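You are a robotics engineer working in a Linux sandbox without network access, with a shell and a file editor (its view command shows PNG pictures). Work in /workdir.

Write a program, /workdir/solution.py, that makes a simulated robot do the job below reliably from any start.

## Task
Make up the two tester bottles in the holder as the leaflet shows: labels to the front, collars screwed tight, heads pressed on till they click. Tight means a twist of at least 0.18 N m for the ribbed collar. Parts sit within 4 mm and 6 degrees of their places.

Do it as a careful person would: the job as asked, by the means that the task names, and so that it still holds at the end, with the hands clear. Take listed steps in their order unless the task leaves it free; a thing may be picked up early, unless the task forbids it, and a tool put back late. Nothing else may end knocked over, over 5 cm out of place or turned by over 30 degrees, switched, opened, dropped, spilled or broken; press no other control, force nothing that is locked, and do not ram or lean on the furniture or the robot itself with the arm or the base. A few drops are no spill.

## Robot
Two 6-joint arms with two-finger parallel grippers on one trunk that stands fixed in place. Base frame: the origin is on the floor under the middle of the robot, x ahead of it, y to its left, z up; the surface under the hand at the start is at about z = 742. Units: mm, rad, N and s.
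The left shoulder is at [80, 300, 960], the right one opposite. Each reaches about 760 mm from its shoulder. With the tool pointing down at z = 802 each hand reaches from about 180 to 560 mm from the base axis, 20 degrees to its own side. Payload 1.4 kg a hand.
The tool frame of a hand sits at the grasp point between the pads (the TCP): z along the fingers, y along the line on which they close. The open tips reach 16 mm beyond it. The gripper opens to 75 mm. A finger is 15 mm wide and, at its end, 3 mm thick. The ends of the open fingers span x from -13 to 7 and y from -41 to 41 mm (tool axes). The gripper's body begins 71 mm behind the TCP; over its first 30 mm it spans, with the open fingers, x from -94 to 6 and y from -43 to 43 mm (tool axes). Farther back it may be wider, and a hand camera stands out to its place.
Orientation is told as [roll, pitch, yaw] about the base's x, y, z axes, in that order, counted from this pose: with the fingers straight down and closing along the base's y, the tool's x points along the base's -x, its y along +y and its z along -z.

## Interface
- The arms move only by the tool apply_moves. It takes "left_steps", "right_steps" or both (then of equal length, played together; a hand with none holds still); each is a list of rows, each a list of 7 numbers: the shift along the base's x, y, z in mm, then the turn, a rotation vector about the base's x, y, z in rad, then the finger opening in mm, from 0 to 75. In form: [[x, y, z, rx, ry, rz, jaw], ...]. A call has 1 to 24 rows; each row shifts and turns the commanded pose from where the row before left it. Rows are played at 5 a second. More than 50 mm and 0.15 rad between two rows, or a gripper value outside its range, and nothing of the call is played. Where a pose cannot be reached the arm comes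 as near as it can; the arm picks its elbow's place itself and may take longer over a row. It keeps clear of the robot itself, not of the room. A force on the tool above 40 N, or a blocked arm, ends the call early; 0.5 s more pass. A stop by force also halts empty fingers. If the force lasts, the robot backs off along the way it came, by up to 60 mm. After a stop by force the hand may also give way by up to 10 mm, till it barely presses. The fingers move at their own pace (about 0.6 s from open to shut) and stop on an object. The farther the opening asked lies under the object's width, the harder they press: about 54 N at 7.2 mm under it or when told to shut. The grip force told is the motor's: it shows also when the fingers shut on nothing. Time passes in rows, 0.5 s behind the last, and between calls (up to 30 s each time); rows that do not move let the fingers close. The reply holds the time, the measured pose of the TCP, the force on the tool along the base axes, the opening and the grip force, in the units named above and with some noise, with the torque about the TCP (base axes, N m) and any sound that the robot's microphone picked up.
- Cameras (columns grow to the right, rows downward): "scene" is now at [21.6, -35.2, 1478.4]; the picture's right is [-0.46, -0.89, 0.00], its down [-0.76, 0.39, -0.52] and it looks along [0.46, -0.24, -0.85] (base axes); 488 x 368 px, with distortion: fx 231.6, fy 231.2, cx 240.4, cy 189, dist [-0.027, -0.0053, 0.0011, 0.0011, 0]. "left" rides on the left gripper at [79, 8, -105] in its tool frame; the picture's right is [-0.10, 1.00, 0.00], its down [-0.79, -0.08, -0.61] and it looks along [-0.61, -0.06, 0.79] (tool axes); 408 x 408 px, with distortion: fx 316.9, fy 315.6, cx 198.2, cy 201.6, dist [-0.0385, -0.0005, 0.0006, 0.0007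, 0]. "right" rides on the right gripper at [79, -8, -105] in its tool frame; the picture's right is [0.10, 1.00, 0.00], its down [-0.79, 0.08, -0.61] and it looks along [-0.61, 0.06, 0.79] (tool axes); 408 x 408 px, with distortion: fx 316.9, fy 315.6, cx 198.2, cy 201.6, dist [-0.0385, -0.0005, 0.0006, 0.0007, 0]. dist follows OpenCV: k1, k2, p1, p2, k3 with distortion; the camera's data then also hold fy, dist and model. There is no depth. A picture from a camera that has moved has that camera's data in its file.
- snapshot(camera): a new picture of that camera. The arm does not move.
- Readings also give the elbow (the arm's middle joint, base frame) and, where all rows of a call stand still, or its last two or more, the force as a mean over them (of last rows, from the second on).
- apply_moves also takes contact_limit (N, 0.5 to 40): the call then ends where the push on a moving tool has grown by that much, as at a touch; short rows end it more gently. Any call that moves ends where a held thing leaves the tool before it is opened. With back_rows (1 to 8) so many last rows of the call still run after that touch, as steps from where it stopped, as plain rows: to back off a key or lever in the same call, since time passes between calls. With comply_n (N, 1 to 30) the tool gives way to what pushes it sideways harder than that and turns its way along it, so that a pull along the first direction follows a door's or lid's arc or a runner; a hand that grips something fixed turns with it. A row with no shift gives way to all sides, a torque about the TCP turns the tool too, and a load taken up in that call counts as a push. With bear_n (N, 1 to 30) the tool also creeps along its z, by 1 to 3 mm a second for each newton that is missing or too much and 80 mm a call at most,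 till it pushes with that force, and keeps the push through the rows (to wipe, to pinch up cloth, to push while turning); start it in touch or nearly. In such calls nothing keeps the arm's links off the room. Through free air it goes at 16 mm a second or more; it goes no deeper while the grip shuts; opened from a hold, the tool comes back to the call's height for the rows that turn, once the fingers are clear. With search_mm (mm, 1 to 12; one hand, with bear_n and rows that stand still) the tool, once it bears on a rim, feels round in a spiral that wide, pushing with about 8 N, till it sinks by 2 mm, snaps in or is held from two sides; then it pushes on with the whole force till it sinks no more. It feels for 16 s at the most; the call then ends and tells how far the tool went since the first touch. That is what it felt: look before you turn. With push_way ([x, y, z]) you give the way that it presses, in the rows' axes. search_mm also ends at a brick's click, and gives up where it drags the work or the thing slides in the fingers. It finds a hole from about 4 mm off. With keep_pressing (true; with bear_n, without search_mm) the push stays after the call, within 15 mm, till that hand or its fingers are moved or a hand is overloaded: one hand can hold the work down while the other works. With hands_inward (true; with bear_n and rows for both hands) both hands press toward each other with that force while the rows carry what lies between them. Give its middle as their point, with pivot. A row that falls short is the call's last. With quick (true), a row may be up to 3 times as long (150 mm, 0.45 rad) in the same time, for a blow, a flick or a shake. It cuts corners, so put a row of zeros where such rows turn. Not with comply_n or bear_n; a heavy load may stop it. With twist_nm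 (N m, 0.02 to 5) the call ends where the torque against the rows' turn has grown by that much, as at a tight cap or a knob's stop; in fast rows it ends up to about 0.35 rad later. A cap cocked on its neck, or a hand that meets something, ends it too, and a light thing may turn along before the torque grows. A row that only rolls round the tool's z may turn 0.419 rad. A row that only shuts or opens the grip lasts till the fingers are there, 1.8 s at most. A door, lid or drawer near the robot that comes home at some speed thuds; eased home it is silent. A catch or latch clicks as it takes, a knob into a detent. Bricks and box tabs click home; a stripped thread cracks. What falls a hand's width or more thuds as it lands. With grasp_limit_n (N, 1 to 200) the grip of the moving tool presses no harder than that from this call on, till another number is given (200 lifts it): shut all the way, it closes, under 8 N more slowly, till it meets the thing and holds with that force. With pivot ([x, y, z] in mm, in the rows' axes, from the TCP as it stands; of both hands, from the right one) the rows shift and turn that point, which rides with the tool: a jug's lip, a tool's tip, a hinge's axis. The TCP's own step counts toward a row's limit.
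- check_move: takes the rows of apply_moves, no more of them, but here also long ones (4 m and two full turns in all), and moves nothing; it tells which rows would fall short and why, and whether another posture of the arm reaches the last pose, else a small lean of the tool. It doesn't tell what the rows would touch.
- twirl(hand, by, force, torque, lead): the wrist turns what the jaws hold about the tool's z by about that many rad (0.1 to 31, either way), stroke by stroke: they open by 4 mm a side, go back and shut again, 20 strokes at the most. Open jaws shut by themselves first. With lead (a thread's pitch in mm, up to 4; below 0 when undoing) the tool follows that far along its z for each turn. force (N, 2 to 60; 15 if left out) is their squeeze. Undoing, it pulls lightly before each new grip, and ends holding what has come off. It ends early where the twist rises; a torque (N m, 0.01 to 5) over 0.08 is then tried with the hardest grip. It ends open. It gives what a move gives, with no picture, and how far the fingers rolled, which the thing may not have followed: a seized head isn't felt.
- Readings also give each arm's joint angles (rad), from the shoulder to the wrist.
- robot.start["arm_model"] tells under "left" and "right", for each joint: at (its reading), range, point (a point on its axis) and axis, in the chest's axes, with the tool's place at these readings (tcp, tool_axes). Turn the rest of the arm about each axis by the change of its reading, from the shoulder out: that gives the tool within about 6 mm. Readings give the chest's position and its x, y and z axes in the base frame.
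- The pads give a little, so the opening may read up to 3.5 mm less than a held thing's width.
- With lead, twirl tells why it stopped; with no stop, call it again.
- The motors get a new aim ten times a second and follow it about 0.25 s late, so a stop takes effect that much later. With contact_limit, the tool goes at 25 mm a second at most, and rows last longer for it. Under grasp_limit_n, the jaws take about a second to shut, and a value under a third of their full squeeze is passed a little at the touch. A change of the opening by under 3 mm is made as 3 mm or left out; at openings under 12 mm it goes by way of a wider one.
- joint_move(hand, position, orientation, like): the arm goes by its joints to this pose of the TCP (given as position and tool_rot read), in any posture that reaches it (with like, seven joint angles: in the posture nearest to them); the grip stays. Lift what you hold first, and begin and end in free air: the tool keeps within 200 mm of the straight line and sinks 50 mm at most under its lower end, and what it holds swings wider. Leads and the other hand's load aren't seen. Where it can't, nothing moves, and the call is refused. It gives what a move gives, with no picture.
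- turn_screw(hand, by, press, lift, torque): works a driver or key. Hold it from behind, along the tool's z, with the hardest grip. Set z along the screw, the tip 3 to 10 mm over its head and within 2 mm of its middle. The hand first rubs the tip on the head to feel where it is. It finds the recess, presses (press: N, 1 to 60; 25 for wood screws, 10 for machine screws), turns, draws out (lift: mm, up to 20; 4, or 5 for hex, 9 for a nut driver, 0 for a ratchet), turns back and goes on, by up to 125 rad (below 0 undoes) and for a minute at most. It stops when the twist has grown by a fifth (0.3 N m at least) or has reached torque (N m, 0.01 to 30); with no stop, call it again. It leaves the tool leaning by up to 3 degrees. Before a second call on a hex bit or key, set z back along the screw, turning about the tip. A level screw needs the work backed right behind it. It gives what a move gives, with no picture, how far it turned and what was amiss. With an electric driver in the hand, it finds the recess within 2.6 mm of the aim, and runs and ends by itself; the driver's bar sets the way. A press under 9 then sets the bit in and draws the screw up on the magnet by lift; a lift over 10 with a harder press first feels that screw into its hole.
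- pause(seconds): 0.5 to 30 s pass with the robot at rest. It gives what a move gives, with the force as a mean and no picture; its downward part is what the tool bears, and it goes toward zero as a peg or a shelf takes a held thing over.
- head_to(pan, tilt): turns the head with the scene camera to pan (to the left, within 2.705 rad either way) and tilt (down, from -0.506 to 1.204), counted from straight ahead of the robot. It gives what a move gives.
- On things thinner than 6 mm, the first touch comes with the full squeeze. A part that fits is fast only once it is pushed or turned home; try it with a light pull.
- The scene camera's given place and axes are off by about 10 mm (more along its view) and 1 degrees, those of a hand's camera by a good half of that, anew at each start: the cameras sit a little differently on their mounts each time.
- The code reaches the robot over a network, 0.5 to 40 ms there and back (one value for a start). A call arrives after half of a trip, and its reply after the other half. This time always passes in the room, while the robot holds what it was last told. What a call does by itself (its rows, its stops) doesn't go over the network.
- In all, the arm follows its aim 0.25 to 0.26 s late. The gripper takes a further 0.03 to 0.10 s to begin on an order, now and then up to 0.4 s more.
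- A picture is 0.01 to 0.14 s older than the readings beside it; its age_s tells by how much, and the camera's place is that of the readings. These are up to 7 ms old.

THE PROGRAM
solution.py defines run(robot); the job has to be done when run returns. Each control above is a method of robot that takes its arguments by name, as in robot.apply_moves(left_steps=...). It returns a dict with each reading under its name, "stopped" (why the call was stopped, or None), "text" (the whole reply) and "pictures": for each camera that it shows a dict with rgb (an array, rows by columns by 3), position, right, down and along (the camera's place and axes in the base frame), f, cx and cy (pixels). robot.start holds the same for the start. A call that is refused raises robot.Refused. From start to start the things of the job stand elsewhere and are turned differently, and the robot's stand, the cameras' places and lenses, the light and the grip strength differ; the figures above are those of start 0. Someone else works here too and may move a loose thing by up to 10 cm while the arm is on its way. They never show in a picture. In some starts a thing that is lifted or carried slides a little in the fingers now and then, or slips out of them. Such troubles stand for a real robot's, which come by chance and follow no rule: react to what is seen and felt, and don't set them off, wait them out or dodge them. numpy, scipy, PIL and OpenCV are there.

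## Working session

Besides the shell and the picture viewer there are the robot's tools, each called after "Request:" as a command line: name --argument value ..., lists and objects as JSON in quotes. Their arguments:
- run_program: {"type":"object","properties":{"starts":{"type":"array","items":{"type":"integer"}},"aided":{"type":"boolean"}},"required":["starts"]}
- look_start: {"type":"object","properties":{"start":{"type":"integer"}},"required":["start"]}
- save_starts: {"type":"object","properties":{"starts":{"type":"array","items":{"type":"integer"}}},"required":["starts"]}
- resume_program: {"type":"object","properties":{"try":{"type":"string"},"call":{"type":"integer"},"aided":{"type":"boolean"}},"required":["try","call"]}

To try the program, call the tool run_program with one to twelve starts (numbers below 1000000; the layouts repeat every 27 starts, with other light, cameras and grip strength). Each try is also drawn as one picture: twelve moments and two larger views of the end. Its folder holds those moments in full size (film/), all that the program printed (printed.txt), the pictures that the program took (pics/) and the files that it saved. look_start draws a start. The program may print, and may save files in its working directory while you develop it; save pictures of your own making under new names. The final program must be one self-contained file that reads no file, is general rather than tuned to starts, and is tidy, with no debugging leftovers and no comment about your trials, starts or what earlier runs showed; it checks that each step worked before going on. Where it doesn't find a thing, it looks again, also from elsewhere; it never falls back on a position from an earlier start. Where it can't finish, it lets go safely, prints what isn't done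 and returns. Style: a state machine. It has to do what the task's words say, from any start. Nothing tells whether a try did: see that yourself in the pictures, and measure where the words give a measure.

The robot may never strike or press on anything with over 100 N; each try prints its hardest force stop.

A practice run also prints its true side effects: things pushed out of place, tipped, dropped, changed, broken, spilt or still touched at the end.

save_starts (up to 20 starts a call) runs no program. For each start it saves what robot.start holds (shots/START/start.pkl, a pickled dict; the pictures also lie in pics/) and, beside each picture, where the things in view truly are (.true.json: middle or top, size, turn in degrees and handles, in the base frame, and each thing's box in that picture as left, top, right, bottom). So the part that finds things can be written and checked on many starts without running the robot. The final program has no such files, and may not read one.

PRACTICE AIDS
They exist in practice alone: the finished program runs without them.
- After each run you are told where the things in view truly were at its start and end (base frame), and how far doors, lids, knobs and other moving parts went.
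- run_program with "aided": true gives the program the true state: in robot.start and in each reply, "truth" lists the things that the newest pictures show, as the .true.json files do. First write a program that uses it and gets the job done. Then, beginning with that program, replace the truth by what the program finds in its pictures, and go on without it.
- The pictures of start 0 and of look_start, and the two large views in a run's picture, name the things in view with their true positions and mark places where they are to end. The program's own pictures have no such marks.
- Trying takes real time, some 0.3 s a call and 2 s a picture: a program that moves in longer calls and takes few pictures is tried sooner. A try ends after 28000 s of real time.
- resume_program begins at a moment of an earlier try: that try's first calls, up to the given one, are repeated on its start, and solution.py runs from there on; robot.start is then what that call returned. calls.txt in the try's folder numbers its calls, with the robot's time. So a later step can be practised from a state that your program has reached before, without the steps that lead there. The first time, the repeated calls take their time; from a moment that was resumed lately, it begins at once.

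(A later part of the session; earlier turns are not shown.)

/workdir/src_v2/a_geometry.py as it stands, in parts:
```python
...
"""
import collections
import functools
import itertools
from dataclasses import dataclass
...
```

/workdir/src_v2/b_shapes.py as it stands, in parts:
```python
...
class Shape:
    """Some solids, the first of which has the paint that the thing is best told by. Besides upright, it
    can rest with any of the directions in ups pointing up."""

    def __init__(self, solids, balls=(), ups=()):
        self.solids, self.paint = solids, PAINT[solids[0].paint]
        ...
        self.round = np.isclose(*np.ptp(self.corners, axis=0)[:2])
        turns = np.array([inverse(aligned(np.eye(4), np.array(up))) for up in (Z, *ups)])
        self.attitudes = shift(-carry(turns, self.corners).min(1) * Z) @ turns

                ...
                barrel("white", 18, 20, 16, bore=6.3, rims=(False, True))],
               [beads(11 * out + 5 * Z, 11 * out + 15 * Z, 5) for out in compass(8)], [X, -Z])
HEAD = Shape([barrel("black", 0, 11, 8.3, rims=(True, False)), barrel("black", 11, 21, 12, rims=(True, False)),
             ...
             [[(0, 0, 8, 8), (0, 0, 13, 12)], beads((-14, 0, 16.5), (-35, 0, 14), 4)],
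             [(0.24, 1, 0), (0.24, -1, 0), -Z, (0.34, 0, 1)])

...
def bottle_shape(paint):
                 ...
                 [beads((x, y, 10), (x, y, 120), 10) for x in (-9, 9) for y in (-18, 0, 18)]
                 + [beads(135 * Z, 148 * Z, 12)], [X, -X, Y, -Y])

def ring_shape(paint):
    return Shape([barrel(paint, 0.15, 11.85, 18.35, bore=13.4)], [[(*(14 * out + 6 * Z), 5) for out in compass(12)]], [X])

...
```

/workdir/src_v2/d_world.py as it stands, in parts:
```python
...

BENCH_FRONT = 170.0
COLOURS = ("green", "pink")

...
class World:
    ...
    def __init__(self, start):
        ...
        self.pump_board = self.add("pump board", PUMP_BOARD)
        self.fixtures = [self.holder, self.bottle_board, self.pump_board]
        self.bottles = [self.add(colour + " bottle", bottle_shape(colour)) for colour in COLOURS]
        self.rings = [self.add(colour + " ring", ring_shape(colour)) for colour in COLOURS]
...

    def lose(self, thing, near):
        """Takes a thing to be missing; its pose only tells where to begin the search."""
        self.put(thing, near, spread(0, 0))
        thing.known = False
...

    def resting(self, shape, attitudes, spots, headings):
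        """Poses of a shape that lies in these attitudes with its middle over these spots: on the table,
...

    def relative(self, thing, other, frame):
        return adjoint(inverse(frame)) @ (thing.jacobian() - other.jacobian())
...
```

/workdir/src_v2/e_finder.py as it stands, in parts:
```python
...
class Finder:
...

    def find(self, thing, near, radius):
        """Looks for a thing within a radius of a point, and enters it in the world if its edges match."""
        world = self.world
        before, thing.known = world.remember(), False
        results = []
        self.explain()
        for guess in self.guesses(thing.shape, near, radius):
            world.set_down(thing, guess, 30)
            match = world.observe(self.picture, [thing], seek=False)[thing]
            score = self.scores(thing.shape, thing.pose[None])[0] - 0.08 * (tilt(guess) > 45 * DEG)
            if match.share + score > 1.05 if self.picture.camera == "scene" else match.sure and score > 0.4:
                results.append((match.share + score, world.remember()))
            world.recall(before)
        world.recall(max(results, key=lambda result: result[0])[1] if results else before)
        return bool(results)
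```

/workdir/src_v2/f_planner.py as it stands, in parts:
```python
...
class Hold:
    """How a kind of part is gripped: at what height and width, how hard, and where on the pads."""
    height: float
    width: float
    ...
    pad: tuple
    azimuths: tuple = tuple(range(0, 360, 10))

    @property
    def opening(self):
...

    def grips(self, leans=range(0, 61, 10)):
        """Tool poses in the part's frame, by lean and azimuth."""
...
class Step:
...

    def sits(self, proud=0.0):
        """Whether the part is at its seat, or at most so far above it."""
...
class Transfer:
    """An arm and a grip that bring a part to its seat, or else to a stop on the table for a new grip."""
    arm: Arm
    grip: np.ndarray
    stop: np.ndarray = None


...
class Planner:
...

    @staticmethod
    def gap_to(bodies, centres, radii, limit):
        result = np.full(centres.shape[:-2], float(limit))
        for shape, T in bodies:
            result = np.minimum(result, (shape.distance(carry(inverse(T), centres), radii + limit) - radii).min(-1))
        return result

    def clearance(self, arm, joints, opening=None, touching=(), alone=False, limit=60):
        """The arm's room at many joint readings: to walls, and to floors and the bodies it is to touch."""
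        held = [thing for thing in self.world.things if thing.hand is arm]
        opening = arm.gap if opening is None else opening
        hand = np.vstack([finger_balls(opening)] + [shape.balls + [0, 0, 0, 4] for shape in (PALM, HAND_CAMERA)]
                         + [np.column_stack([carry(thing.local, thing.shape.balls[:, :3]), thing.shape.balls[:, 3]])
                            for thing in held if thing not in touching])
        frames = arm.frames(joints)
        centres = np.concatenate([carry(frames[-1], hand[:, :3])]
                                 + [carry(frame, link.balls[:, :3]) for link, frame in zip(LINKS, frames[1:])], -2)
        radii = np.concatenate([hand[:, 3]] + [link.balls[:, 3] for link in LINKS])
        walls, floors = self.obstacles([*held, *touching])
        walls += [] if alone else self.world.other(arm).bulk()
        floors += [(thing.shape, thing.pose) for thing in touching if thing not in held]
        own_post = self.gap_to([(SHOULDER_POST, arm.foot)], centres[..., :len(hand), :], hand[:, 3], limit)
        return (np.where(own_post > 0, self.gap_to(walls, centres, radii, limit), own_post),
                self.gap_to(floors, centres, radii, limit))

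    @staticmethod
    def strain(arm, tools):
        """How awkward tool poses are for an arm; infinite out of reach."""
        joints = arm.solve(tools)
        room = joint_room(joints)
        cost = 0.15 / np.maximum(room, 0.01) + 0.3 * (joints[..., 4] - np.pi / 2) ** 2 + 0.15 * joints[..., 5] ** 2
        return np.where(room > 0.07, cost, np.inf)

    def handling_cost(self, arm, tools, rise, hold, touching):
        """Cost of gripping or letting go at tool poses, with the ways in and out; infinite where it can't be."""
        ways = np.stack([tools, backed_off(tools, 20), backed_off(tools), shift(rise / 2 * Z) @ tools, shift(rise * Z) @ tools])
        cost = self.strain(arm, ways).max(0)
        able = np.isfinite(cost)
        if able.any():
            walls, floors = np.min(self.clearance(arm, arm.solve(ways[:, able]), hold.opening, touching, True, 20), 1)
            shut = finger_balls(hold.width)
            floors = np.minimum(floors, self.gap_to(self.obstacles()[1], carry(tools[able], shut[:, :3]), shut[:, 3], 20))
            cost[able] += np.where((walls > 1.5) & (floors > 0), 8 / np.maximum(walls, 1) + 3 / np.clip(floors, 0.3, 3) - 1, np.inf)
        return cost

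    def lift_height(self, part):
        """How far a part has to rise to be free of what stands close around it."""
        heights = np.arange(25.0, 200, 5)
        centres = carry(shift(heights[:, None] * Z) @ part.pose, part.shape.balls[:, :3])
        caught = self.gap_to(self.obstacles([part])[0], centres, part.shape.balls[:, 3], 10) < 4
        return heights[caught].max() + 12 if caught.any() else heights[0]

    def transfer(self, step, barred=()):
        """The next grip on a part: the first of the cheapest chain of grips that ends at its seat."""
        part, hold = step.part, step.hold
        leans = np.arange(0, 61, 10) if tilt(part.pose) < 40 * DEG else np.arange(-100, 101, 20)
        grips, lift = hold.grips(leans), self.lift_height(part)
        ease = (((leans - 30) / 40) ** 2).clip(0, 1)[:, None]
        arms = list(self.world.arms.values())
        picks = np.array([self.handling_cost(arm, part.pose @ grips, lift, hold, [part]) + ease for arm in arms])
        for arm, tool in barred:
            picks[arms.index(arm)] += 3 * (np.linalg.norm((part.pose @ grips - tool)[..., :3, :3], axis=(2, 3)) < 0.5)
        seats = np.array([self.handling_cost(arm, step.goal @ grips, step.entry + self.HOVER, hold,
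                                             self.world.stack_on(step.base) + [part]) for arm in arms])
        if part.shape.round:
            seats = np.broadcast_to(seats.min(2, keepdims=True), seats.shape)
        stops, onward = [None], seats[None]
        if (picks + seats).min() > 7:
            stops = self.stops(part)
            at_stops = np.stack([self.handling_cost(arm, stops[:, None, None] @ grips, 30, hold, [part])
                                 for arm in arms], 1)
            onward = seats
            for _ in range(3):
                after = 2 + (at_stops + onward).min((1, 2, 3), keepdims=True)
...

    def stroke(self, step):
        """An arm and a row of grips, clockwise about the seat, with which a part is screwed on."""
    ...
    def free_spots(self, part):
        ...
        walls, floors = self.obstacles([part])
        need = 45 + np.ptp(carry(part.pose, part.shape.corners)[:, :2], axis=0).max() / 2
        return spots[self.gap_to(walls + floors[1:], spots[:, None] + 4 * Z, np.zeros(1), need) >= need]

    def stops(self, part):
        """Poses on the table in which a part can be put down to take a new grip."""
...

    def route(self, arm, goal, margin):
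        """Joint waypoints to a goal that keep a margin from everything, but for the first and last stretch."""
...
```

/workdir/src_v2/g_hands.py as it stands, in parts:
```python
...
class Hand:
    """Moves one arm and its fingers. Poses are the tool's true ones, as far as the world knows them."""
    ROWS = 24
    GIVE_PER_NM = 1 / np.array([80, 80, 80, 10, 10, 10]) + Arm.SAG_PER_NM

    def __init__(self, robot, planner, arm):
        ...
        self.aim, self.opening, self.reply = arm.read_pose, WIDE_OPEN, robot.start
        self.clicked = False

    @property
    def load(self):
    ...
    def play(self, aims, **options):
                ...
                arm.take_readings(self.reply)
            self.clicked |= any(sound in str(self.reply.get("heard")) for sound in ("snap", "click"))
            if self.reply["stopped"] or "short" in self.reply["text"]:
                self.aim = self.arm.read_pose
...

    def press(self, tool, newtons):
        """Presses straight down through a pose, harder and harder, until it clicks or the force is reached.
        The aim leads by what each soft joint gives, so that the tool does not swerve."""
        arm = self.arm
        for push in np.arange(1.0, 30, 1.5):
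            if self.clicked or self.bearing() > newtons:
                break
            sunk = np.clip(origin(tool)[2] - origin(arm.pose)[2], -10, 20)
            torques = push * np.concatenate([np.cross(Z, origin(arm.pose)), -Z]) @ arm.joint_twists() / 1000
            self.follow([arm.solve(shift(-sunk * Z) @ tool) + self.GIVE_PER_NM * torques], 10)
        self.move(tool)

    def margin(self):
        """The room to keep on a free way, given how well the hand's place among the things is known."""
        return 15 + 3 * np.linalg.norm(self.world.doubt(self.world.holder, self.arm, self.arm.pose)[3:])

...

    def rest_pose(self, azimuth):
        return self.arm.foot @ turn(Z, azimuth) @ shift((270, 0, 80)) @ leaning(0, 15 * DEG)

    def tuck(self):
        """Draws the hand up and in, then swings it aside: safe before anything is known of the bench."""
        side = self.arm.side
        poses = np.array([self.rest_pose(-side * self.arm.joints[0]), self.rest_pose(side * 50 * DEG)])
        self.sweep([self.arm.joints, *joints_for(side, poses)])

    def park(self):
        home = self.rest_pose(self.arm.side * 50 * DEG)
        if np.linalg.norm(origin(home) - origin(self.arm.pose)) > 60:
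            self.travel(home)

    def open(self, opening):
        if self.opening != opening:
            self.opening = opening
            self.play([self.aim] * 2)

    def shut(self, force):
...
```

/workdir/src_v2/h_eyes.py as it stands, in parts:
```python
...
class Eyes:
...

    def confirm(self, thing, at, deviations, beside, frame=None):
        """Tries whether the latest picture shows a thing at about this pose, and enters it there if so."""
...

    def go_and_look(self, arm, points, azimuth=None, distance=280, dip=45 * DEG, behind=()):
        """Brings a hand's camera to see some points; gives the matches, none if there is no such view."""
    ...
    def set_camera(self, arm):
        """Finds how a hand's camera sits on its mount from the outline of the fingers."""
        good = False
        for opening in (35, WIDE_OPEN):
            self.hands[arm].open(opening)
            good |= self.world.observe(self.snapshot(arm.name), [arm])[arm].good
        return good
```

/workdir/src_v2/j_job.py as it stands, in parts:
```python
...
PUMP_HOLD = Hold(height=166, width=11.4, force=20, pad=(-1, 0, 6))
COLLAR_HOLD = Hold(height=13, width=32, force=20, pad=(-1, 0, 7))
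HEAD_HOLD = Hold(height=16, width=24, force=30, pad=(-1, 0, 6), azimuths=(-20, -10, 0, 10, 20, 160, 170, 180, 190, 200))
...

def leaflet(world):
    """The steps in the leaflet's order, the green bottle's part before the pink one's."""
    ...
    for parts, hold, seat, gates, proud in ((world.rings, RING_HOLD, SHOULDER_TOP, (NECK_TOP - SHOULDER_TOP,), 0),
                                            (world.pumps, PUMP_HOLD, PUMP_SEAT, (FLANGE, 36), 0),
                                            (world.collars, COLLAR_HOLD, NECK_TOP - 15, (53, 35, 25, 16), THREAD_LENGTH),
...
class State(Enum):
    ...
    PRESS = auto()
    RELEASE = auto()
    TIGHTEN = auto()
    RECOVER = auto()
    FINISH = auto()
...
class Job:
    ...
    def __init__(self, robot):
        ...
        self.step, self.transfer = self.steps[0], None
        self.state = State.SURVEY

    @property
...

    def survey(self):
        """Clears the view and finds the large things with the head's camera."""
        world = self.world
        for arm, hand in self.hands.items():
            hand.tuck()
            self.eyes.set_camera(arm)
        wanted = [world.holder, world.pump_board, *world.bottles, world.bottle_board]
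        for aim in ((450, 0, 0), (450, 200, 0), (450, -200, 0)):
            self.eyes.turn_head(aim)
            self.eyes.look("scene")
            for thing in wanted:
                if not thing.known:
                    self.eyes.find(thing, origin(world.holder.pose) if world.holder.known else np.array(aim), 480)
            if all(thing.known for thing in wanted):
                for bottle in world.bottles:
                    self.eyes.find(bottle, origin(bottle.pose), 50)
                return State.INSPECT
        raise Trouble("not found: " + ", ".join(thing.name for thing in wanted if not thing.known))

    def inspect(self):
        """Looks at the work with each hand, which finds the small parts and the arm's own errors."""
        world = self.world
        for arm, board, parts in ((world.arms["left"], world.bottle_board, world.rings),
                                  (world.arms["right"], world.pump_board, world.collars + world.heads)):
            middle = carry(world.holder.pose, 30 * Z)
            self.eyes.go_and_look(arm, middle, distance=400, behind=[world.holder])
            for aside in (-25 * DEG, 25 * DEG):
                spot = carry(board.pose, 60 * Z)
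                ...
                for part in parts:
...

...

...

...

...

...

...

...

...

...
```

```bash
cd /workdir && cat > /tmp/ed1.py <<'P'
from ed import *
# shapes
sub('src/b_shapes.py',
'''    """Some solids, the first of which has the paint that the thing is best told by. Besides upright, it
    can rest with any of the directions in ups pointing up."""

    def __init__(self, solids, balls=(), ups=()):''',
'''    """Some solids, the first of which has the paint that the thing is best told by. It can rest with any
    of the directions in ups pointing up, most likely with the first."""

    def __init__(self, solids, balls=(), ups=(Z,)):''',
'for up in (Z, *ups)])','for up in ups])',
'for out in compass(8)], [X, -Z])','for out in compass(8)], [Z, X, -Z])',
'[(0.24, 1, 0), (0.24, -1, 0), -Z, (0.34, 0, 1)])','[Z, (0.24, 1, 0), (0.24, -1, 0), -Z, (0.34, 0, 1)])',
'[X, -X, Y, -Y])','[Z, X, -X, Y, -Y])',
'for out in compass(12)]], [X])','for out in compass(12)]], [Z, X])')
# world
sub('src/d_world.py',
'''        self.fixtures = [self.holder, self.bottle_board, self.pump_board]
''','''        self.floor_heights = {self.holder: PLATE_TOP, self.bottle_board: BOARD_TOP, self.pump_board: BOARD_TOP}
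''')
cut('src/d_world.py','    def resting(self','    def relative(self','''    @staticmethod
    def edge_of(fixture, points):
        """How far points lie outside a fixture's nearest side, and which way that side faces."""
        sides = fixture.shape.box[[0, 1, 3, 4]] @ inverse(fixture.pose)
        beyond = points @ sides[:, :3].T + sides[:, 3]
        return beyond.max(-1), sides[beyond.argmax(-1), :3]

    def riders(self, fixture):
        """The parts that stand on a fixture or hang in it."""
        return [thing for thing in self.things if fixture.known and fixture in self.floor_heights and thing.known
                and len(thing.shape.balls) and not thing.hand and self.edge_of(fixture, origin(thing.pose))[0] < 0]

    def stands_loose(self, thing):
        """Whether a thing rests on the table or on a board, and not in a seat or a hand."""
        return not thing.hand and carry(thing.pose, thing.shape.corners)[:, 2].min() < origin(self.table.pose)[2] + BOARD_TOP + 2

    def resting(self, shape, attitudes, spots, headings):
        """Poses of a shape that lies in these attitudes with its middle over these spots: on the table,
        on a fixture, or propped on a fixture's edge."""
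        poses = turn(Z, headings) @ attitudes
        ground = np.column_stack([spots, np.full(len(spots), origin(self.table.pose)[2])])
        poses = shift(ground - carry(poses, shape.middle) * [1, 1, 0]) @ poses
        radius = shape.corners[:, 1].max()
        for fixture, height in self.floor_heights.items():
            if fixture.known and len(shape.balls):
                beyond, outward = self.edge_of(fixture, ground)
                propped = (0 < beyond) & (beyond < radius) & (tilt(poses) < 0.1) & shape.round
                slope = propped * np.arctan(height / (0.9 * radius + np.abs(beyond)))
                rise = np.where(beyond <= 0, height, radius * np.sin(slope))
                poses = stepped(poses, np.hstack([np.cross(Z, outward) * slope[:, None], np.outer(rise, Z)]))
        return poses

    def set_down(self, thing, at, mm):
        """Takes a thing to rest about there; only upright and away from the fixtures' edges it is surely level."""
        length = np.ptp(thing.shape.corners, axis=0).max()
        propped = length < 60 and any(fixture.known and -7 < self.edge_of(fixture, origin(at))[0] < 25 for fixture in self.floor_heights)
        sway, rise = (min(10, 500 / length), 3) if propped or tilt(at) > 0.02 else (0.1, 0.15)
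        self.put(thing, at, spread((sway, sway, 20), (mm, mm, rise)), self.table, frame=shift(carry(at, thing.shape.middle)))

''')
# finder
cut('src/e_finder.py','    def find(self',None,'''    def find(self, thing, near, radius):
        """Looks for a thing within a radius of a point, and enters it in the world if its edges match.
        What stood on it goes along."""
        world, results = self.world, []
        before = world.remember()
        riders = {rider: inverse(thing.pose) @ rider.pose for rider in world.riders(thing)}
        for each in (thing, *riders):
            each.known = False
        self.explain()
        for guess in self.guesses(thing.shape, near, radius):
            world.set_down(thing, guess, 30)
            for rider, place in riders.items():
                world.put(rider, guess @ place, spread((0.2, 0.2, 2), (1, 1, 0.3)), thing)
            match = world.observe(self.picture, [thing], seek=False)[thing]
            score = self.scores(thing.shape, thing.pose[None])[0] - 0.08 * (tilt(guess) > 45 * DEG)
            if match.share + score > 1.05 if self.picture.camera == "scene" else match.sure and score > 0.4:
                results.append((match.share + score, world.remember()))
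            world.recall(before)
        world.recall(max(results, key=lambda result: result[0])[1] if results else before)
        return bool(results)
''')
# planner
sub('src/f_planner.py',
'''    """How a kind of part is gripped: at what height and width, how hard, and where on the pads."""''',
'''    """How a kind of part is gripped: at what height and width, how hard, and where on the pads.
    The spare hold serves to stand it up when it has toppled."""''',
'''    azimuths: tuple = tuple(range(0, 360, 10))
''','''    azimuths: tuple = tuple(range(0, 360, 10))
    spare: "Hold" = None
''',
'def grips(self, leans=range(0, 61, 10)):','def grips(self, leans):',
'''    arm: Arm
    grip: np.ndarray
''','''    arm: Arm
    hold: Hold
    grip: np.ndarray
''',
'''    def sits(self, proud=0.0):''','''    def is_in(self):
        """Whether the part has passed its first gate."""
        return np.linalg.norm(origin(self.offset)[:2]) < 10 and origin(self.offset)[2] < self.entry

    def sits(self, proud=0.0):''')
cut('src/f_planner.py','    def handling_cost(self','    def stroke(self','''    def handling_cost(self, arm, tools, rise, hold, touching):
        """Cost of gripping or letting go at tool poses, with the ways in and out; infinite where it can't be."""
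        cost = self.strain(arm, tools)
        tools = tools[np.isfinite(cost)]
        ways = np.stack([backed_off(tools, 20), backed_off(tools),
                         *(shift(height * Z) @ tools for height in np.linspace(0, rise, 3 + int(rise / 60)))])
        walls, floors = np.min(self.clearance(arm, arm.solve(ways), hold.opening, touching, True, 20), 1)
        shut = finger_balls(hold.width)
        floors = np.minimum(floors, self.gap_to(self.obstacles()[1], carry(tools, shut[:, :3]), shut[:, 3], 20))
        cramped = np.where((walls > 1.5) & (floors > 0), 8 / np.maximum(walls, 1) + 3 / np.clip(floors, 0.3, 3) - 1, np.inf)
        cost[np.isfinite(cost)] = self.strain(arm, ways).max(0) + cramped
        return cost

    def lift_height(self, part):
        """How far a part has to rise before it can move aside freely."""
        walls, heights = self.obstacles([part])[0], np.arange(15.0, 200, 5)
        steps = np.array([0, 10, 20])[:, None, None] * compass(8) + heights[:, None, None, None] * Z
        room = self.gap_to(walls, carry(shift(steps) @ part.pose, part.shape.balls[:, :3]), part.shape.balls[:, 3], 10)
        return heights[np.argmax((room[:, 1:] > 4).all(1).any(1) & (room[:, 0, 0] > -2))] + 10

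    def transfer(self, step):
        """The next grip on a part: the first of the cheapest chain of grips that ends at its seat or, with
        a spare hold, upright on the table. After setbacks, chance has a say."""
        part, arms = step.part, list(self.world.arms.values())
        toppled = tilt(part.pose) > 40 * DEG
        hold = step.hold.spare if toppled and step.hold.spare else step.hold
        leans = np.arange(-165, 181, 15) if toppled else np.arange(0, 61, 10)
        grips = hold.grips(leans)

        def costs(at, rise, touching=()):
            return np.array([self.handling_cost(arm, at @ grips, rise, hold, [part, *touching]) for arm in arms])

        picks = costs(part.pose, self.lift_height(part)) + (((leans - 30) / 40) ** 2).clip(0, 1)[:, None]
        picks += self.world.random.uniform(0, step.setbacks, picks.shape)
        seats = costs(step.goal, step.entry + self.HOVER, self.world.stack_on(step.base))
        if part.shape.round:
            seats[:] = seats.min(2, keepdims=True)
        if hold is not step.hold:
            seats[:] = np.inf
        stops, onward = [None], seats[None]
        if (picks + seats).min() > 7:
            stops = self.stops(part, toppled)
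            lying = (tilt(stops) > 40 * DEG)[:, None, None, None]
            at_stops = np.reshape([costs(stop, 30) for stop in stops], (-1, *seats.shape))
            after = np.where(lying | (hold is step.hold), np.inf, 0)
            for _ in range(3):
                onward = np.minimum(seats, (at_stops + after).min(0, initial=np.inf))
                after = np.minimum(after, 2 + 4 * lying + (at_stops + onward).min((1, 2, 3), keepdims=True))
            stops, onward = [None, *stops], np.concatenate([seats[None], at_stops + after])
        if not np.isfinite((picks + onward).min()):
            raise Trouble("no grip brings it to its place")
        stop, arm, lean, azimuth = np.unravel_index((picks + onward).argmin(), onward.shape)
        return Transfer(arms[arm], hold, grips[lean, azimuth], stops[stop])

''')
cut('src/f_planner.py','    def stops(self','    def route(self','''    def stops(self, part, lying_too):
        """Poses on the table in which a part can be put down to take a new grip."""
        spots = self.free_spots(part)
        spots = [spots[np.linalg.norm(spots[:, :2] - wish, axis=1).argmin()]
                 for wish in ((280, 0), (340, 240), (340, -240)) if len(spots)]
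        usual, *others = part.shape.attitudes
        places = [(spot, usual) for spot in spots]
        places += [(spot, other) for spot in spots[:1] for other in others if lying_too and abs(other[2, 2]) < 0.1]
        return np.reshape([shift(spot) @ turn(Z, np.arange(0, 360, 30) * DEG) @ attitude for spot, attitude in places], (-1, 4, 4))

    def nearest_stop(self, part, hold):
        """The pose on the table that a held part is most easily put down in."""
        stops = self.stops(part, True)
        cost = self.handling_cost(part.hand, stops @ inverse(part.local), 30, hold, [part]) + 10 * tilt(stops)
        if not np.isfinite(cost).any():
            raise Trouble(f"no room to put the {part.name} down")
        return stops[cost.argmin()]

''')
sub('src/f_planner.py',
'need = 45 + np.ptp(carry(part.pose, part.shape.corners)[:, :2], axis=0).max() / 2',
'need = max(60, 15 + np.ptp(carry(part.shape.attitudes[0], part.shape.corners)[:, :2], axis=0).max() / 2)')
P
python3 /tmp/ed1.py 2>&1 || (cp /tmp/ed1.py . && python3 ed1.py; rm ed1.py); grep -n "fixtures" src/*.py dev/*.py
```

```text
src/d_world.py:249:        """Takes a thing to rest about there; only upright and away from the fixtures' edges it is surely level."""
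src/j_job.py:126:        for thing in self.world.fixtures + [each.part for each in self.steps[:2] if not each.placed]:
```

```bash
cd /workdir && cat > ed1.py <<'P'
from ed import *
sub('src/f_planner.py',
'np.array([0, 10, 20])[:, None, None]','np.array([10, 20])[:, None, None]',
'np.argmax((room[:, 1:] > 4).all(1).any(1) & (room[:, 0, 0] > -2))','(room > 4).all(1).any(1).argmax()',
'''        return np.reshape([shift(spot) @ turn(Z, np.arange(0, 360, 30) * DEG) @ attitude for spot, attitude in places], (-1, 4, 4))
''','''        return np.reshape([shift(spot) @ turn(Z, np.arange(0, 360, 30) * DEG) @ attitude for spot, attitude in places], (-1, 4, 4))
''')
sub('src/b_shapes.py',
'self.attitudes = shift(-carry(turns, self.corners).min(1) * Z) @ turns',
'self.attitudes = shift(-carry(turns, self.corners).min(1) * Z - carry(turns, self.middle) * (X + Y)) @ turns')
sub('src/d_world.py',
'''        poses = turn(Z, headings) @ attitudes
        ground = np.column_stack([spots, np.full(len(spots), origin(self.table.pose)[2])])
        poses = shift(ground - carry(poses, shape.middle) * [1, 1, 0]) @ poses
''','''        ground = np.column_stack([spots, np.full(len(spots), origin(self.table.pose)[2])])
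        poses = shift(ground) @ turn(Z, headings) @ attitudes
''')
# hands
cut('src/g_hands.py','    def rest_pose(self','    def open(self','''    def rest_pose(self, azimuth):
        return self.arm.foot @ turn(Z, azimuth) @ shift((270, 0, 80)) @ leaning(0, 15 * DEG)

    def swing(self, outward=PARKED):
        """Draws the hand up and in, then swings it round: safe before anything is known of the bench."""
        side = self.arm.side
        poses = np.array([self.rest_pose(-side * self.arm.joints[0]), self.rest_pose(side * outward)])
        self.sweep([self.arm.joints, *joints_for(side, poses)])

    def park(self):
        home = self.rest_pose(self.arm.side * self.PARKED)
        if np.linalg.norm(origin(home) - origin(self.arm.pose)) > 60:
            self.travel(home)

''')
sub('src/g_hands.py','''    ROWS = 24
''','''    ROWS = 24
    PARKED = 50 * DEG
''','''            self.opening = opening
            self.play([self.aim] * 2)
''','''            self.opening = opening
            self.keep_still()
''','''    def open(self''','''    def keep_still(self):
        self.play([self.aim] * 2)

    def open(self''')
# eyes
cut('src/h_eyes.py','    def confirm(self','    def go_and_look','''    def glance(self, camera):
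        """Looks, and searches anew for whatever stands loose and does not match any more."""
        matches = self.look(camera)
        for thing, match in matches.items():
            if match.due >= 40 and match.share < 0.5 and self.world.stands_loose(thing):
                self.find(thing, origin(thing.pose), 140)
        return matches

    def heading_holds(self, thing):
        """Tries a thing at all headings in the latest picture, and turns it if clearly more of its edges show at another."""
        world, trials = self.world, []
        before = world.remember()
        for angle in range(0, 360, 20):
            world.put(thing, thing.pose @ turn(Z, angle * DEG), spread((0, 0, 8), (1, 1, 0)), thing, thing.hand)
            match = world.observe(self.picture, [thing])[thing]
            trials.append((match.due * (match.share - 0.5) + 5 * (angle == 0), angle, world.remember()))
            world.recall(before)
        _, angle, memory = max(trials, key=lambda trial: trial[0])
        world.recall(memory if angle else before)
        return not angle

    def confirm(self, thing, at, frame, beside):
        """Tries whether the latest picture shows a thing at about this pose, and enters it there if so."""
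        memory = self.world.remember()
        self.world.put(thing, at, spread((3, 3, 10), (2, 2, 4)), beside, frame=frame)
        match = self.world.observe(self.picture, [thing])[thing]
        if match.due < 30 or match.share < 0.65:
            self.world.recall(memory)
        return thing.known

    def find(self, thing, near, radius):
        """Looks for a thing in the latest picture."""
        return Finder(self.world, self.picture).find(thing, near, radius)

''')
cut('src/h_eyes.py','        good = False',None,'''        for opening in (35, WIDE_OPEN):
            self.hands[arm].open(opening)
            self.world.observe(self.snapshot(arm.name), [arm])
''')
# job
cut('src/j_job.py','COLLAR_HOLD =','def leaflet','''COLLAR_HOLD = Hold(height=13, width=32, force=20, pad=(-1, 0, 7),
                   spare=Hold(height=10, width=32, force=20, pad=(0, 0, 10.5)))
HEAD_HOLD = Hold(height=16, width=24, force=30, pad=(-1, 0, 6), azimuths=(-20, -10, 0, 10, 20, 160, 170, 180, 190, 200),
                 spare=Hold(height=14.5, width=24, force=20, pad=(0, 0, 12), azimuths=(-130, -50, 0, 50, 130, 180)))
PUMP_SEAT = NECK_TOP - FLANGE
RACK_PLACES = shift([(RACK_X, y, RACK_TOP - FLANGE) for y in (RACK_HOLE_Y, -RACK_HOLE_Y)])
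THREAD_LENGTH, THREAD_PITCH = 6.0, 3.0
FIRM_GRIP, HARDEST_PRESS = 45, 31
SCREWING, PROVING = (29, 0.45), (11, 0.38)  # the pace of a stroke and the twist that ends it
SETBACKS_PER_STEP = 8


''')
sub('src/j_job.py','(FLANGE, 36)','(FLANGE + 2, 36)',
'''    RELEASE = auto()
''','''    RELEASE = auto()
    CHECK = auto()
''',
'''        self.state = State.SURVEY
''','''        self.state = self.fallback = State.SURVEY
''')
cut('src/j_job.py','    def survey(self','    def tool_for(self','''    def survey(self):
        """Clears the view and finds the large things with the head's camera, or else with the raised hands."""
        world, (left, right) = self.world, self.hands.values()
        for hand in (left, right):
            hand.swing()
            self.eyes.set_camera(hand.arm)
        wanted = [world.holder, world.pump_board, *world.bottles, world.bottle_board]
        for hand, angle in ((None, 0), (None, 25), (None, -25), (left, -20), (right, -20)):
            if hand:
                hand.swing(angle * DEG)
            else:
                self.robot.head_to(pan=angle * DEG, tilt=1.0)
            self.eyes.look(hand.arm.name if hand else "scene")
            for thing in wanted:
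                if not thing.known:
                    self.eyes.find(thing, origin(world.holder.pose) if world.holder.known else BENCH_MIDDLE, 480)
            if all(thing.known for thing in wanted):
                for bottle in world.bottles:
                    self.eyes.find(bottle, origin(bottle.pose), 50)
                self.fallback = State.INSPECT
                return State.INSPECT
        raise Trouble("not found: " + ", ".join(thing.name for thing in wanted if not thing.known))

    def inspect(self):
        """Looks at the work with each hand, which finds the small parts and the arm's own errors."""
        world = self.world
        for arm, board, parts in ((world.arms["left"], world.bottle_board, world.rings),
                                  (world.arms["right"], world.pump_board, world.collars + world.heads)):
            middle = carry(world.holder.pose, 30 * Z)
            self.hands[world.other(arm)].park()
            self.eyes.go_and_look(arm, middle, distance=400, behind=[world.holder])
            for aside in (-25 * DEG, 25 * DEG):
                spot = carry(board.pose, 60 * Z)
                matches = self.eyes.go_and_look(arm, spot, arm.bearing(spot) + aside, 300)
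                for part in parts:
                    if not part.known or matches[part].due > 30 and matches[part].share < 0.65:
                        self.eyes.find(part, spot, 220)
            if board is world.pump_board:
                for pump, place in zip(world.pumps, board.pose @ RACK_PLACES):
                    world.put(pump, place, spread((1, 1, 0), (1.5, 1.5, 0.3)), board, frame=place @ shift(FLANGE * Z))
                self.eyes.go_and_look(arm, carry(board.pose, (RACK_X, 0, RACK_TOP)), distance=260, dip=20 * DEG, behind=[board])
            for aside in (-30 * DEG, 30 * DEG):
                self.eyes.go_and_look(arm, middle, arm.bearing(middle) + aside, 240, behind=[world.holder])
            self.hands[arm].park()
        self.fallback = State.CHOOSE
        return State.CHOOSE

    def choose(self):
        """Takes the first step that is not done, after a glance whether the large things still stand where they did."""
        step = next((step for step in self.steps if not step.done), None)
        if step is None:
            return State.FINISH
        self.step = step
        self.eyes.glance("scene")
        if step.placed:
            return State.TIGHTEN
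        if not step.part.known:
            return State.LOCATE
        if not step.part.hand:
            return State.PICK
        return State.CARRY if self.transfer.stop is None else State.SET_ASIDE

    def views_of(self, point, dip, behind=()):
        """Brings one hand's camera after the other to see a point."""
        for arm in sorted(self.hands, key=lambda arm: -arm.side * point[1]):
            self.hands[self.world.other(arm)].park()
            azimuth = arm.bearing(point) + self.world.random.normal(0, 0.15 * self.step.setbacks)
            if self.eyes.go_and_look(arm, point, azimuth, 260, dip, behind):
                yield arm

    def locate(self):
        """Searches for the part: in the seat or the rack that it may have dropped into, then on the bench, from
        the place where it was last seen outward."""
        world, step, part = self.world, self.step, self.step.part
        last = carry(part.pose, part.shape.middle) * (X + Y) + origin(world.table.pose) * Z
        nests = [(step.base, step.seat @ shift(step.proud * Z), State.CHECK)]
        nests += [(world.pump_board, place, State.PICK) for pump, place in zip(world.pumps, RACK_PLACES) if pump is part]
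        for base, place, onward in nests:
            pinch = place @ shift(step.hold.height * Z)
            if np.linalg.norm((origin(base.pose @ pinch) - last)[:2]) < 70:
                for _ in self.views_of(origin(base.pose @ pinch), 25 * DEG, [base, *world.stack_on(base)]):
                    if self.eyes.confirm(part, base.pose @ place, base.pose @ pinch, base):
                        return onward
        for spot in self.search_spots(last):
            for _ in self.views_of(spot + 55 * Z, 55 * DEG):
                if self.eyes.find(part, spot, 250):
                    return State.PICK
        raise Trouble("it is nowhere to be seen")

    def search_spots(self, last):
        """Where to look: at the last place, where the head's camera makes the part out, and round about."""
        part = self.step.part
        yield last
        for hand in self.hands.values():
            hand.park()
        self.eyes.look("scene")
        if self.eyes.find(part, last, 450):
            self.world.lose(part)
            yield carry(part.pose, part.shape.middle)
        yield from last + 170 * compass(6)

    def pick(self):
        """Goes up to the part under the hand's camera, grips it and lifts it free."""
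        world, part = self.world, self.step.part
        self.transfer = self.planner.transfer(self.step)
        hand, arm, hold, grip = self.hand, self.transfer.arm, self.transfer.hold, self.transfer.grip
        self.helper.park()
        hand.open(min(hand.opening, hold.opening))
        hand.travel(backed_off(part.pose @ grip))
        hand.open(hold.opening)
        world.loosen(part, spread((0, 0, 3), (2, 2, 0)), shift(origin(part.pose @ grip)))
        self.expect(self.eyes.glance(arm.name)[part].good)
        self.check_nozzle()
        hand.move(backed_off(part.pose @ grip, 18))
        self.expect(not self.eyes.look(arm.name)[part].bad)
        hand.settle(part.pose @ grip, 0.8)
        self.expect(not self.eyes.look(arm.name)[part].bad)
        lift = self.planner.lift_height(part)
        hand.shut(hold.force)
        if not -5 < arm.gap - hold.width < 2:
            raise Trouble("the fingers missed it")
        self.take_up()
        hand.move(shift(lift * Z) @ arm.pose)
        return State.CHOOSE

    def expect(self, seen):
        """Gives up a part that is not seen at its place for lost."""
        if not seen:
            self.world.lose(self.step.part)
            raise Trouble("it is not where it was")

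    def check_nozzle(self):
        if self.step.part in self.world.heads and not self.eyes.heading_holds(self.step.part):
            raise Trouble("its nozzle points another way than it seemed")

    def take_up(self):
        """Enters the part as held: the fingers have brought its axis into their middle plane."""
        part, arm = self.step.part, self.transfer.arm
        across, pinch = arm.pose[:3, 1], carry(part.pose, self.transfer.hold.height * Z)
        centred = aligned(part.pose, z_axis(part.pose) - across * (across @ z_axis(part.pose)), pinch)
        centred = shift(across * (across @ (origin(arm.pose) - pinch))) @ centred
        self.world.put(part, centred, spread(3, (1.5, 0.7, 1.5)), beside=arm, hand=arm, frame=arm.pose)

''')
cut('src/j_job.py','    def bring_helper(self','    def line_up(self','''    def bring_helper(self, points, behind):
        """Has the free hand look at the held part from the side."""
        arm = self.transfer.arm
        facing = np.arctan2(-arm.pose[0, 1], arm.pose[1, 1])
        return self.eyes.go_and_look(self.helper.arm, points, facing + arm.side * 85 * DEG, 220, 20 * DEG, behind)

    def set_aside(self):
        """Puts the part down on the table, to take it again with another grip."""
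        part, hand = self.step.part, self.hand
        stop = self.planner.nearest_stop(part, self.transfer.hold) if self.transfer.stop is None else self.transfer.stop
        self.helper.park()
        hand.travel(shift(30 * Z) @ stop @ inverse(part.local))
        self.bring_helper(carry(part.pose, part.shape.middle), [part])
        self.watch()
        hand.move(self.tool_for(shift(6 * Z) @ stop), 6)
        self.watch()
        hand.move(self.tool_for(stop), 3)
        self.let_go()
        self.world.set_down(part, stop, 3)
        hand.move(backed_off(hand.arm.pose))
        self.eyes.look(hand.arm.name)
        return State.CHOOSE

    def let_go(self):
        part, hand = self.step.part, self.hand
        self.world.put(part, part.pose, spread(2, 2), beside=part, frame=hand.arm.pose)
        hand.open(self.transfer.hold.opening)

    def carry(self):
        """Brings the part over its seat."""
        step, hand, arm = self.step, self.hand, self.transfer.arm
        part, rise = step.part, step.entry + self.planner.HOVER
        tools = step.goal @ turn(Z, np.arange(0, 360, 5) * DEG if part.shape.round else np.zeros(1)) @ inverse(part.local)
        stack = self.world.stack_on(step.base)
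        cost = self.planner.handling_cost(arm, tools, rise, step.hold, stack + [part])
        if not np.isfinite(cost.min()):
            return State.SET_ASIDE
        self.helper.park()
        hand.travel(shift(rise * Z) @ tools[cost.argmin()])
        self.world.jostle(stack, spread((0, 0, 1), (1, 1, 0)), step.base.pose)
        self.world.loosen(part, spread((1, 3, 1), (1.5, 0.3, 1.5)), arm.pose)
        if self.bring_helper(carry(step.goal, np.outer(step.entry + np.array([-10, 0, 15]), Z)), stack + [part])[step.base].bad:
            raise Trouble(f"the {step.base.name} is not where it was")
        if not any(match.good for match in self.watch()):
            raise Trouble("it can't be made out in the fingers")
        return State.PRESS if part in self.world.heads else State.INSERT

''')
cut('src/j_job.py','    def press(self','    def levelled(self','''    def press(self):
        """Presses the head on until it clicks. It can't be turned after that, so its nozzle is checked first."""
        step, hand = self.step, self.hand
        hand.shut(FIRM_GRIP)
        self.eyes.look(hand.arm.name)
        self.check_nozzle()
        self.line_up((step.entry + 3) * Z)
        hand.move(self.tool_for(step.goal @ shift((step.entry - 2) * Z)), 3)
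        home = self.tool_for(step.goal)
        step.done = hand.press(home, HARDEST_PRESS)
        hand.move(home)
        return State.RELEASE

    def release(self):
        self.world.jostle(self.world.stack_on(self.step.base), spread((0, 0, 0.5), (0.7, 0.7, 0)), self.step.base.pose)
        self.let_go()
        self.hand.move(backed_off(self.hand.arm.pose))
        return State.CHECK

    def check(self):
        """Sees whether the part stays at its seat."""
        step, world = self.step, self.world
        pinch = step.part.pose @ shift(step.hold.height * Z)
        matches = [self.eyes.track(step.part, arm.name, spread(5, 4), pinch)
                   for arm in sorted(self.hands, key=lambda arm: -np.linalg.norm(origin(arm.pose) - origin(pinch)))]
        seen = any(match.good for match in matches)
        self.expect(seen or step.done)
        if not seen or not step.sits(step.proud):
            raise Trouble("it does not sit right")
        if step.part in world.heads and not step.done and origin(step.offset)[2] > 1.2:
            raise Trouble("it did not click")
        world.tie(step.part, step.base, self.levelled(step.proud), spread((0.3, 0.3, 30), (3, 3, 0.4)))
        step.placed, step.done = True, not step.proud
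        return State.CHOOSE

''')
sub('src/j_job.py','Transfer(arm, grips[0])','Transfer(arm, step.hold, grips[0])',
'''        self.eyes.look(arm.name)
        hand.move(shift(proud * Z) @ step.goal @ grips[0])''','''        if self.eyes.look(arm.name)[step.part].bad:
            raise Trouble("it is not where it was")
        hand.move(shift(proud * Z) @ step.goal @ grips[0])''',
'swept[-1]) + 8','swept[-1]) + 14',
'''            grip, stride, torque = PROVING if resisted else SCREWING
            hand.shut(grip)
''','''            hand.shut(FIRM_GRIP)
''',
'@ tools, stride, torque)','@ tools, *(PROVING if resisted else SCREWING))')
cut('src/j_job.py','    def recover(self','def run(robot','''    def recover(self):
        """Gets the hands clear after a setback, and notes a part that has left the fingers. A head that is on its
        stem is never pulled at; any other part that keeps giving trouble is taken anew."""
        step = self.step
        for arm, hand in self.hands.items():
            hand.keep_still()
            if hand.load and arm.gap < 3:
                self.world.lose(hand.load)
            if hand.load in self.world.heads and step.is_in():
                return State.RELEASE
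            if hand.load:
                hand.move(shift(self.planner.lift_height(hand.load) * Z) @ arm.pose)
            elif min(self.planner.clearance(arm, arm.joints)) < 12:
                hand.open(hand.opening or min(arm.gap + 12, WIDE_OPEN))
                hand.move(backed_off(arm.pose))
        if step.part.hand and step.setbacks % 2 == 0:
            return State.SET_ASIDE
        for hand in sorted(self.hands.values(), key=lambda hand: hand.load is not None):
            hand.park()
        return self.fallback

    def finish(self):
        """Puts down what is still held, draws the hands clear and tells what is not done."""
        for means in (self.release,) if self.step.is_in() else (self.set_aside, self.release):
            with contextlib.suppress(Trouble, self.robot.Refused):
                if self.step.part.hand:
                    means()
        for hand in self.hands.values():
            with contextlib.suppress(Trouble, self.robot.Refused):
                hand.park()
        undone = [str(step) for step in self.steps if not (step.placed and step.done)]
        print("Not done: " + "; ".join(undone) if undone else "Both testers are made up.")
        return State.DONE


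''')
sub('src/a_geometry.py','import collections\n','import collections\nimport contextlib\n')
sub('src/d_world.py','''BENCH_FRONT = 170.0
''','''BENCH_FRONT, BENCH_MIDDLE = 170.0, 450 * X
''','''    def lose(self, thing, near):
        """Takes a thing to be missing; its pose only tells where to begin the search."""
        self.put(thing, near, spread(0, 0))''','''    def lose(self, thing):
        """Takes a thing to be missing; its pose only tells where to begin the search."""
        self.put(thing, thing.pose, spread(0, 0))''')
sub('src/g_hands.py','''        self.clicked = False

''','''
''','''            self.clicked |= any(sound in str(self.reply.get("heard")) for sound in ("snap", "click"))
''','')
cut('src/g_hands.py','    def press(self','    def margin(self','''    def press(self, tool, newtons):
        """Presses straight down through a pose, harder and harder up to a force; tells whether it clicked.
        The aim leads by what each soft joint gives, so that the tool does not swerve."""
        arm = self.arm
        for push in np.arange(1.0, 30, 1.5):
            sunk = np.clip(origin(tool)[2] - origin(arm.pose)[2], -10, 20)
            torques = push * np.concatenate([np.cross(Z, origin(arm.pose)), -Z]) @ arm.joint_twists() / 1000
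            self.follow([arm.solve(shift(-sunk * Z) @ tool) + self.GIVE_PER_NM * torques], 10)
            if any(sound in str(self.reply.get("heard")) for sound in ("snap", "click")):
                return True
            if self.bearing() > newtons:
                break
        return False

''')
P
python3 ed1.py; ./mk.sh; grep -h -o "'heard': [^}]*" runs/025*/log.txt | sort | uniq -c; grep -h "snap'" runs/025*/log.txt | grep -o 'F\[[^]]*\]' | awk '{print $NF}' | tr -d ']' | tr '\n' ' '
```

```text
     22 'heard': 'snap'
      1 'heard': 'thud'
15.3 18.9 16.6 13.4 17.4 18.4 18.2 15.1  15.6 15.5 14.1 15.4 15.5  16.1 16.5 15.5 13.9 10.8 17.5 15.6 
```

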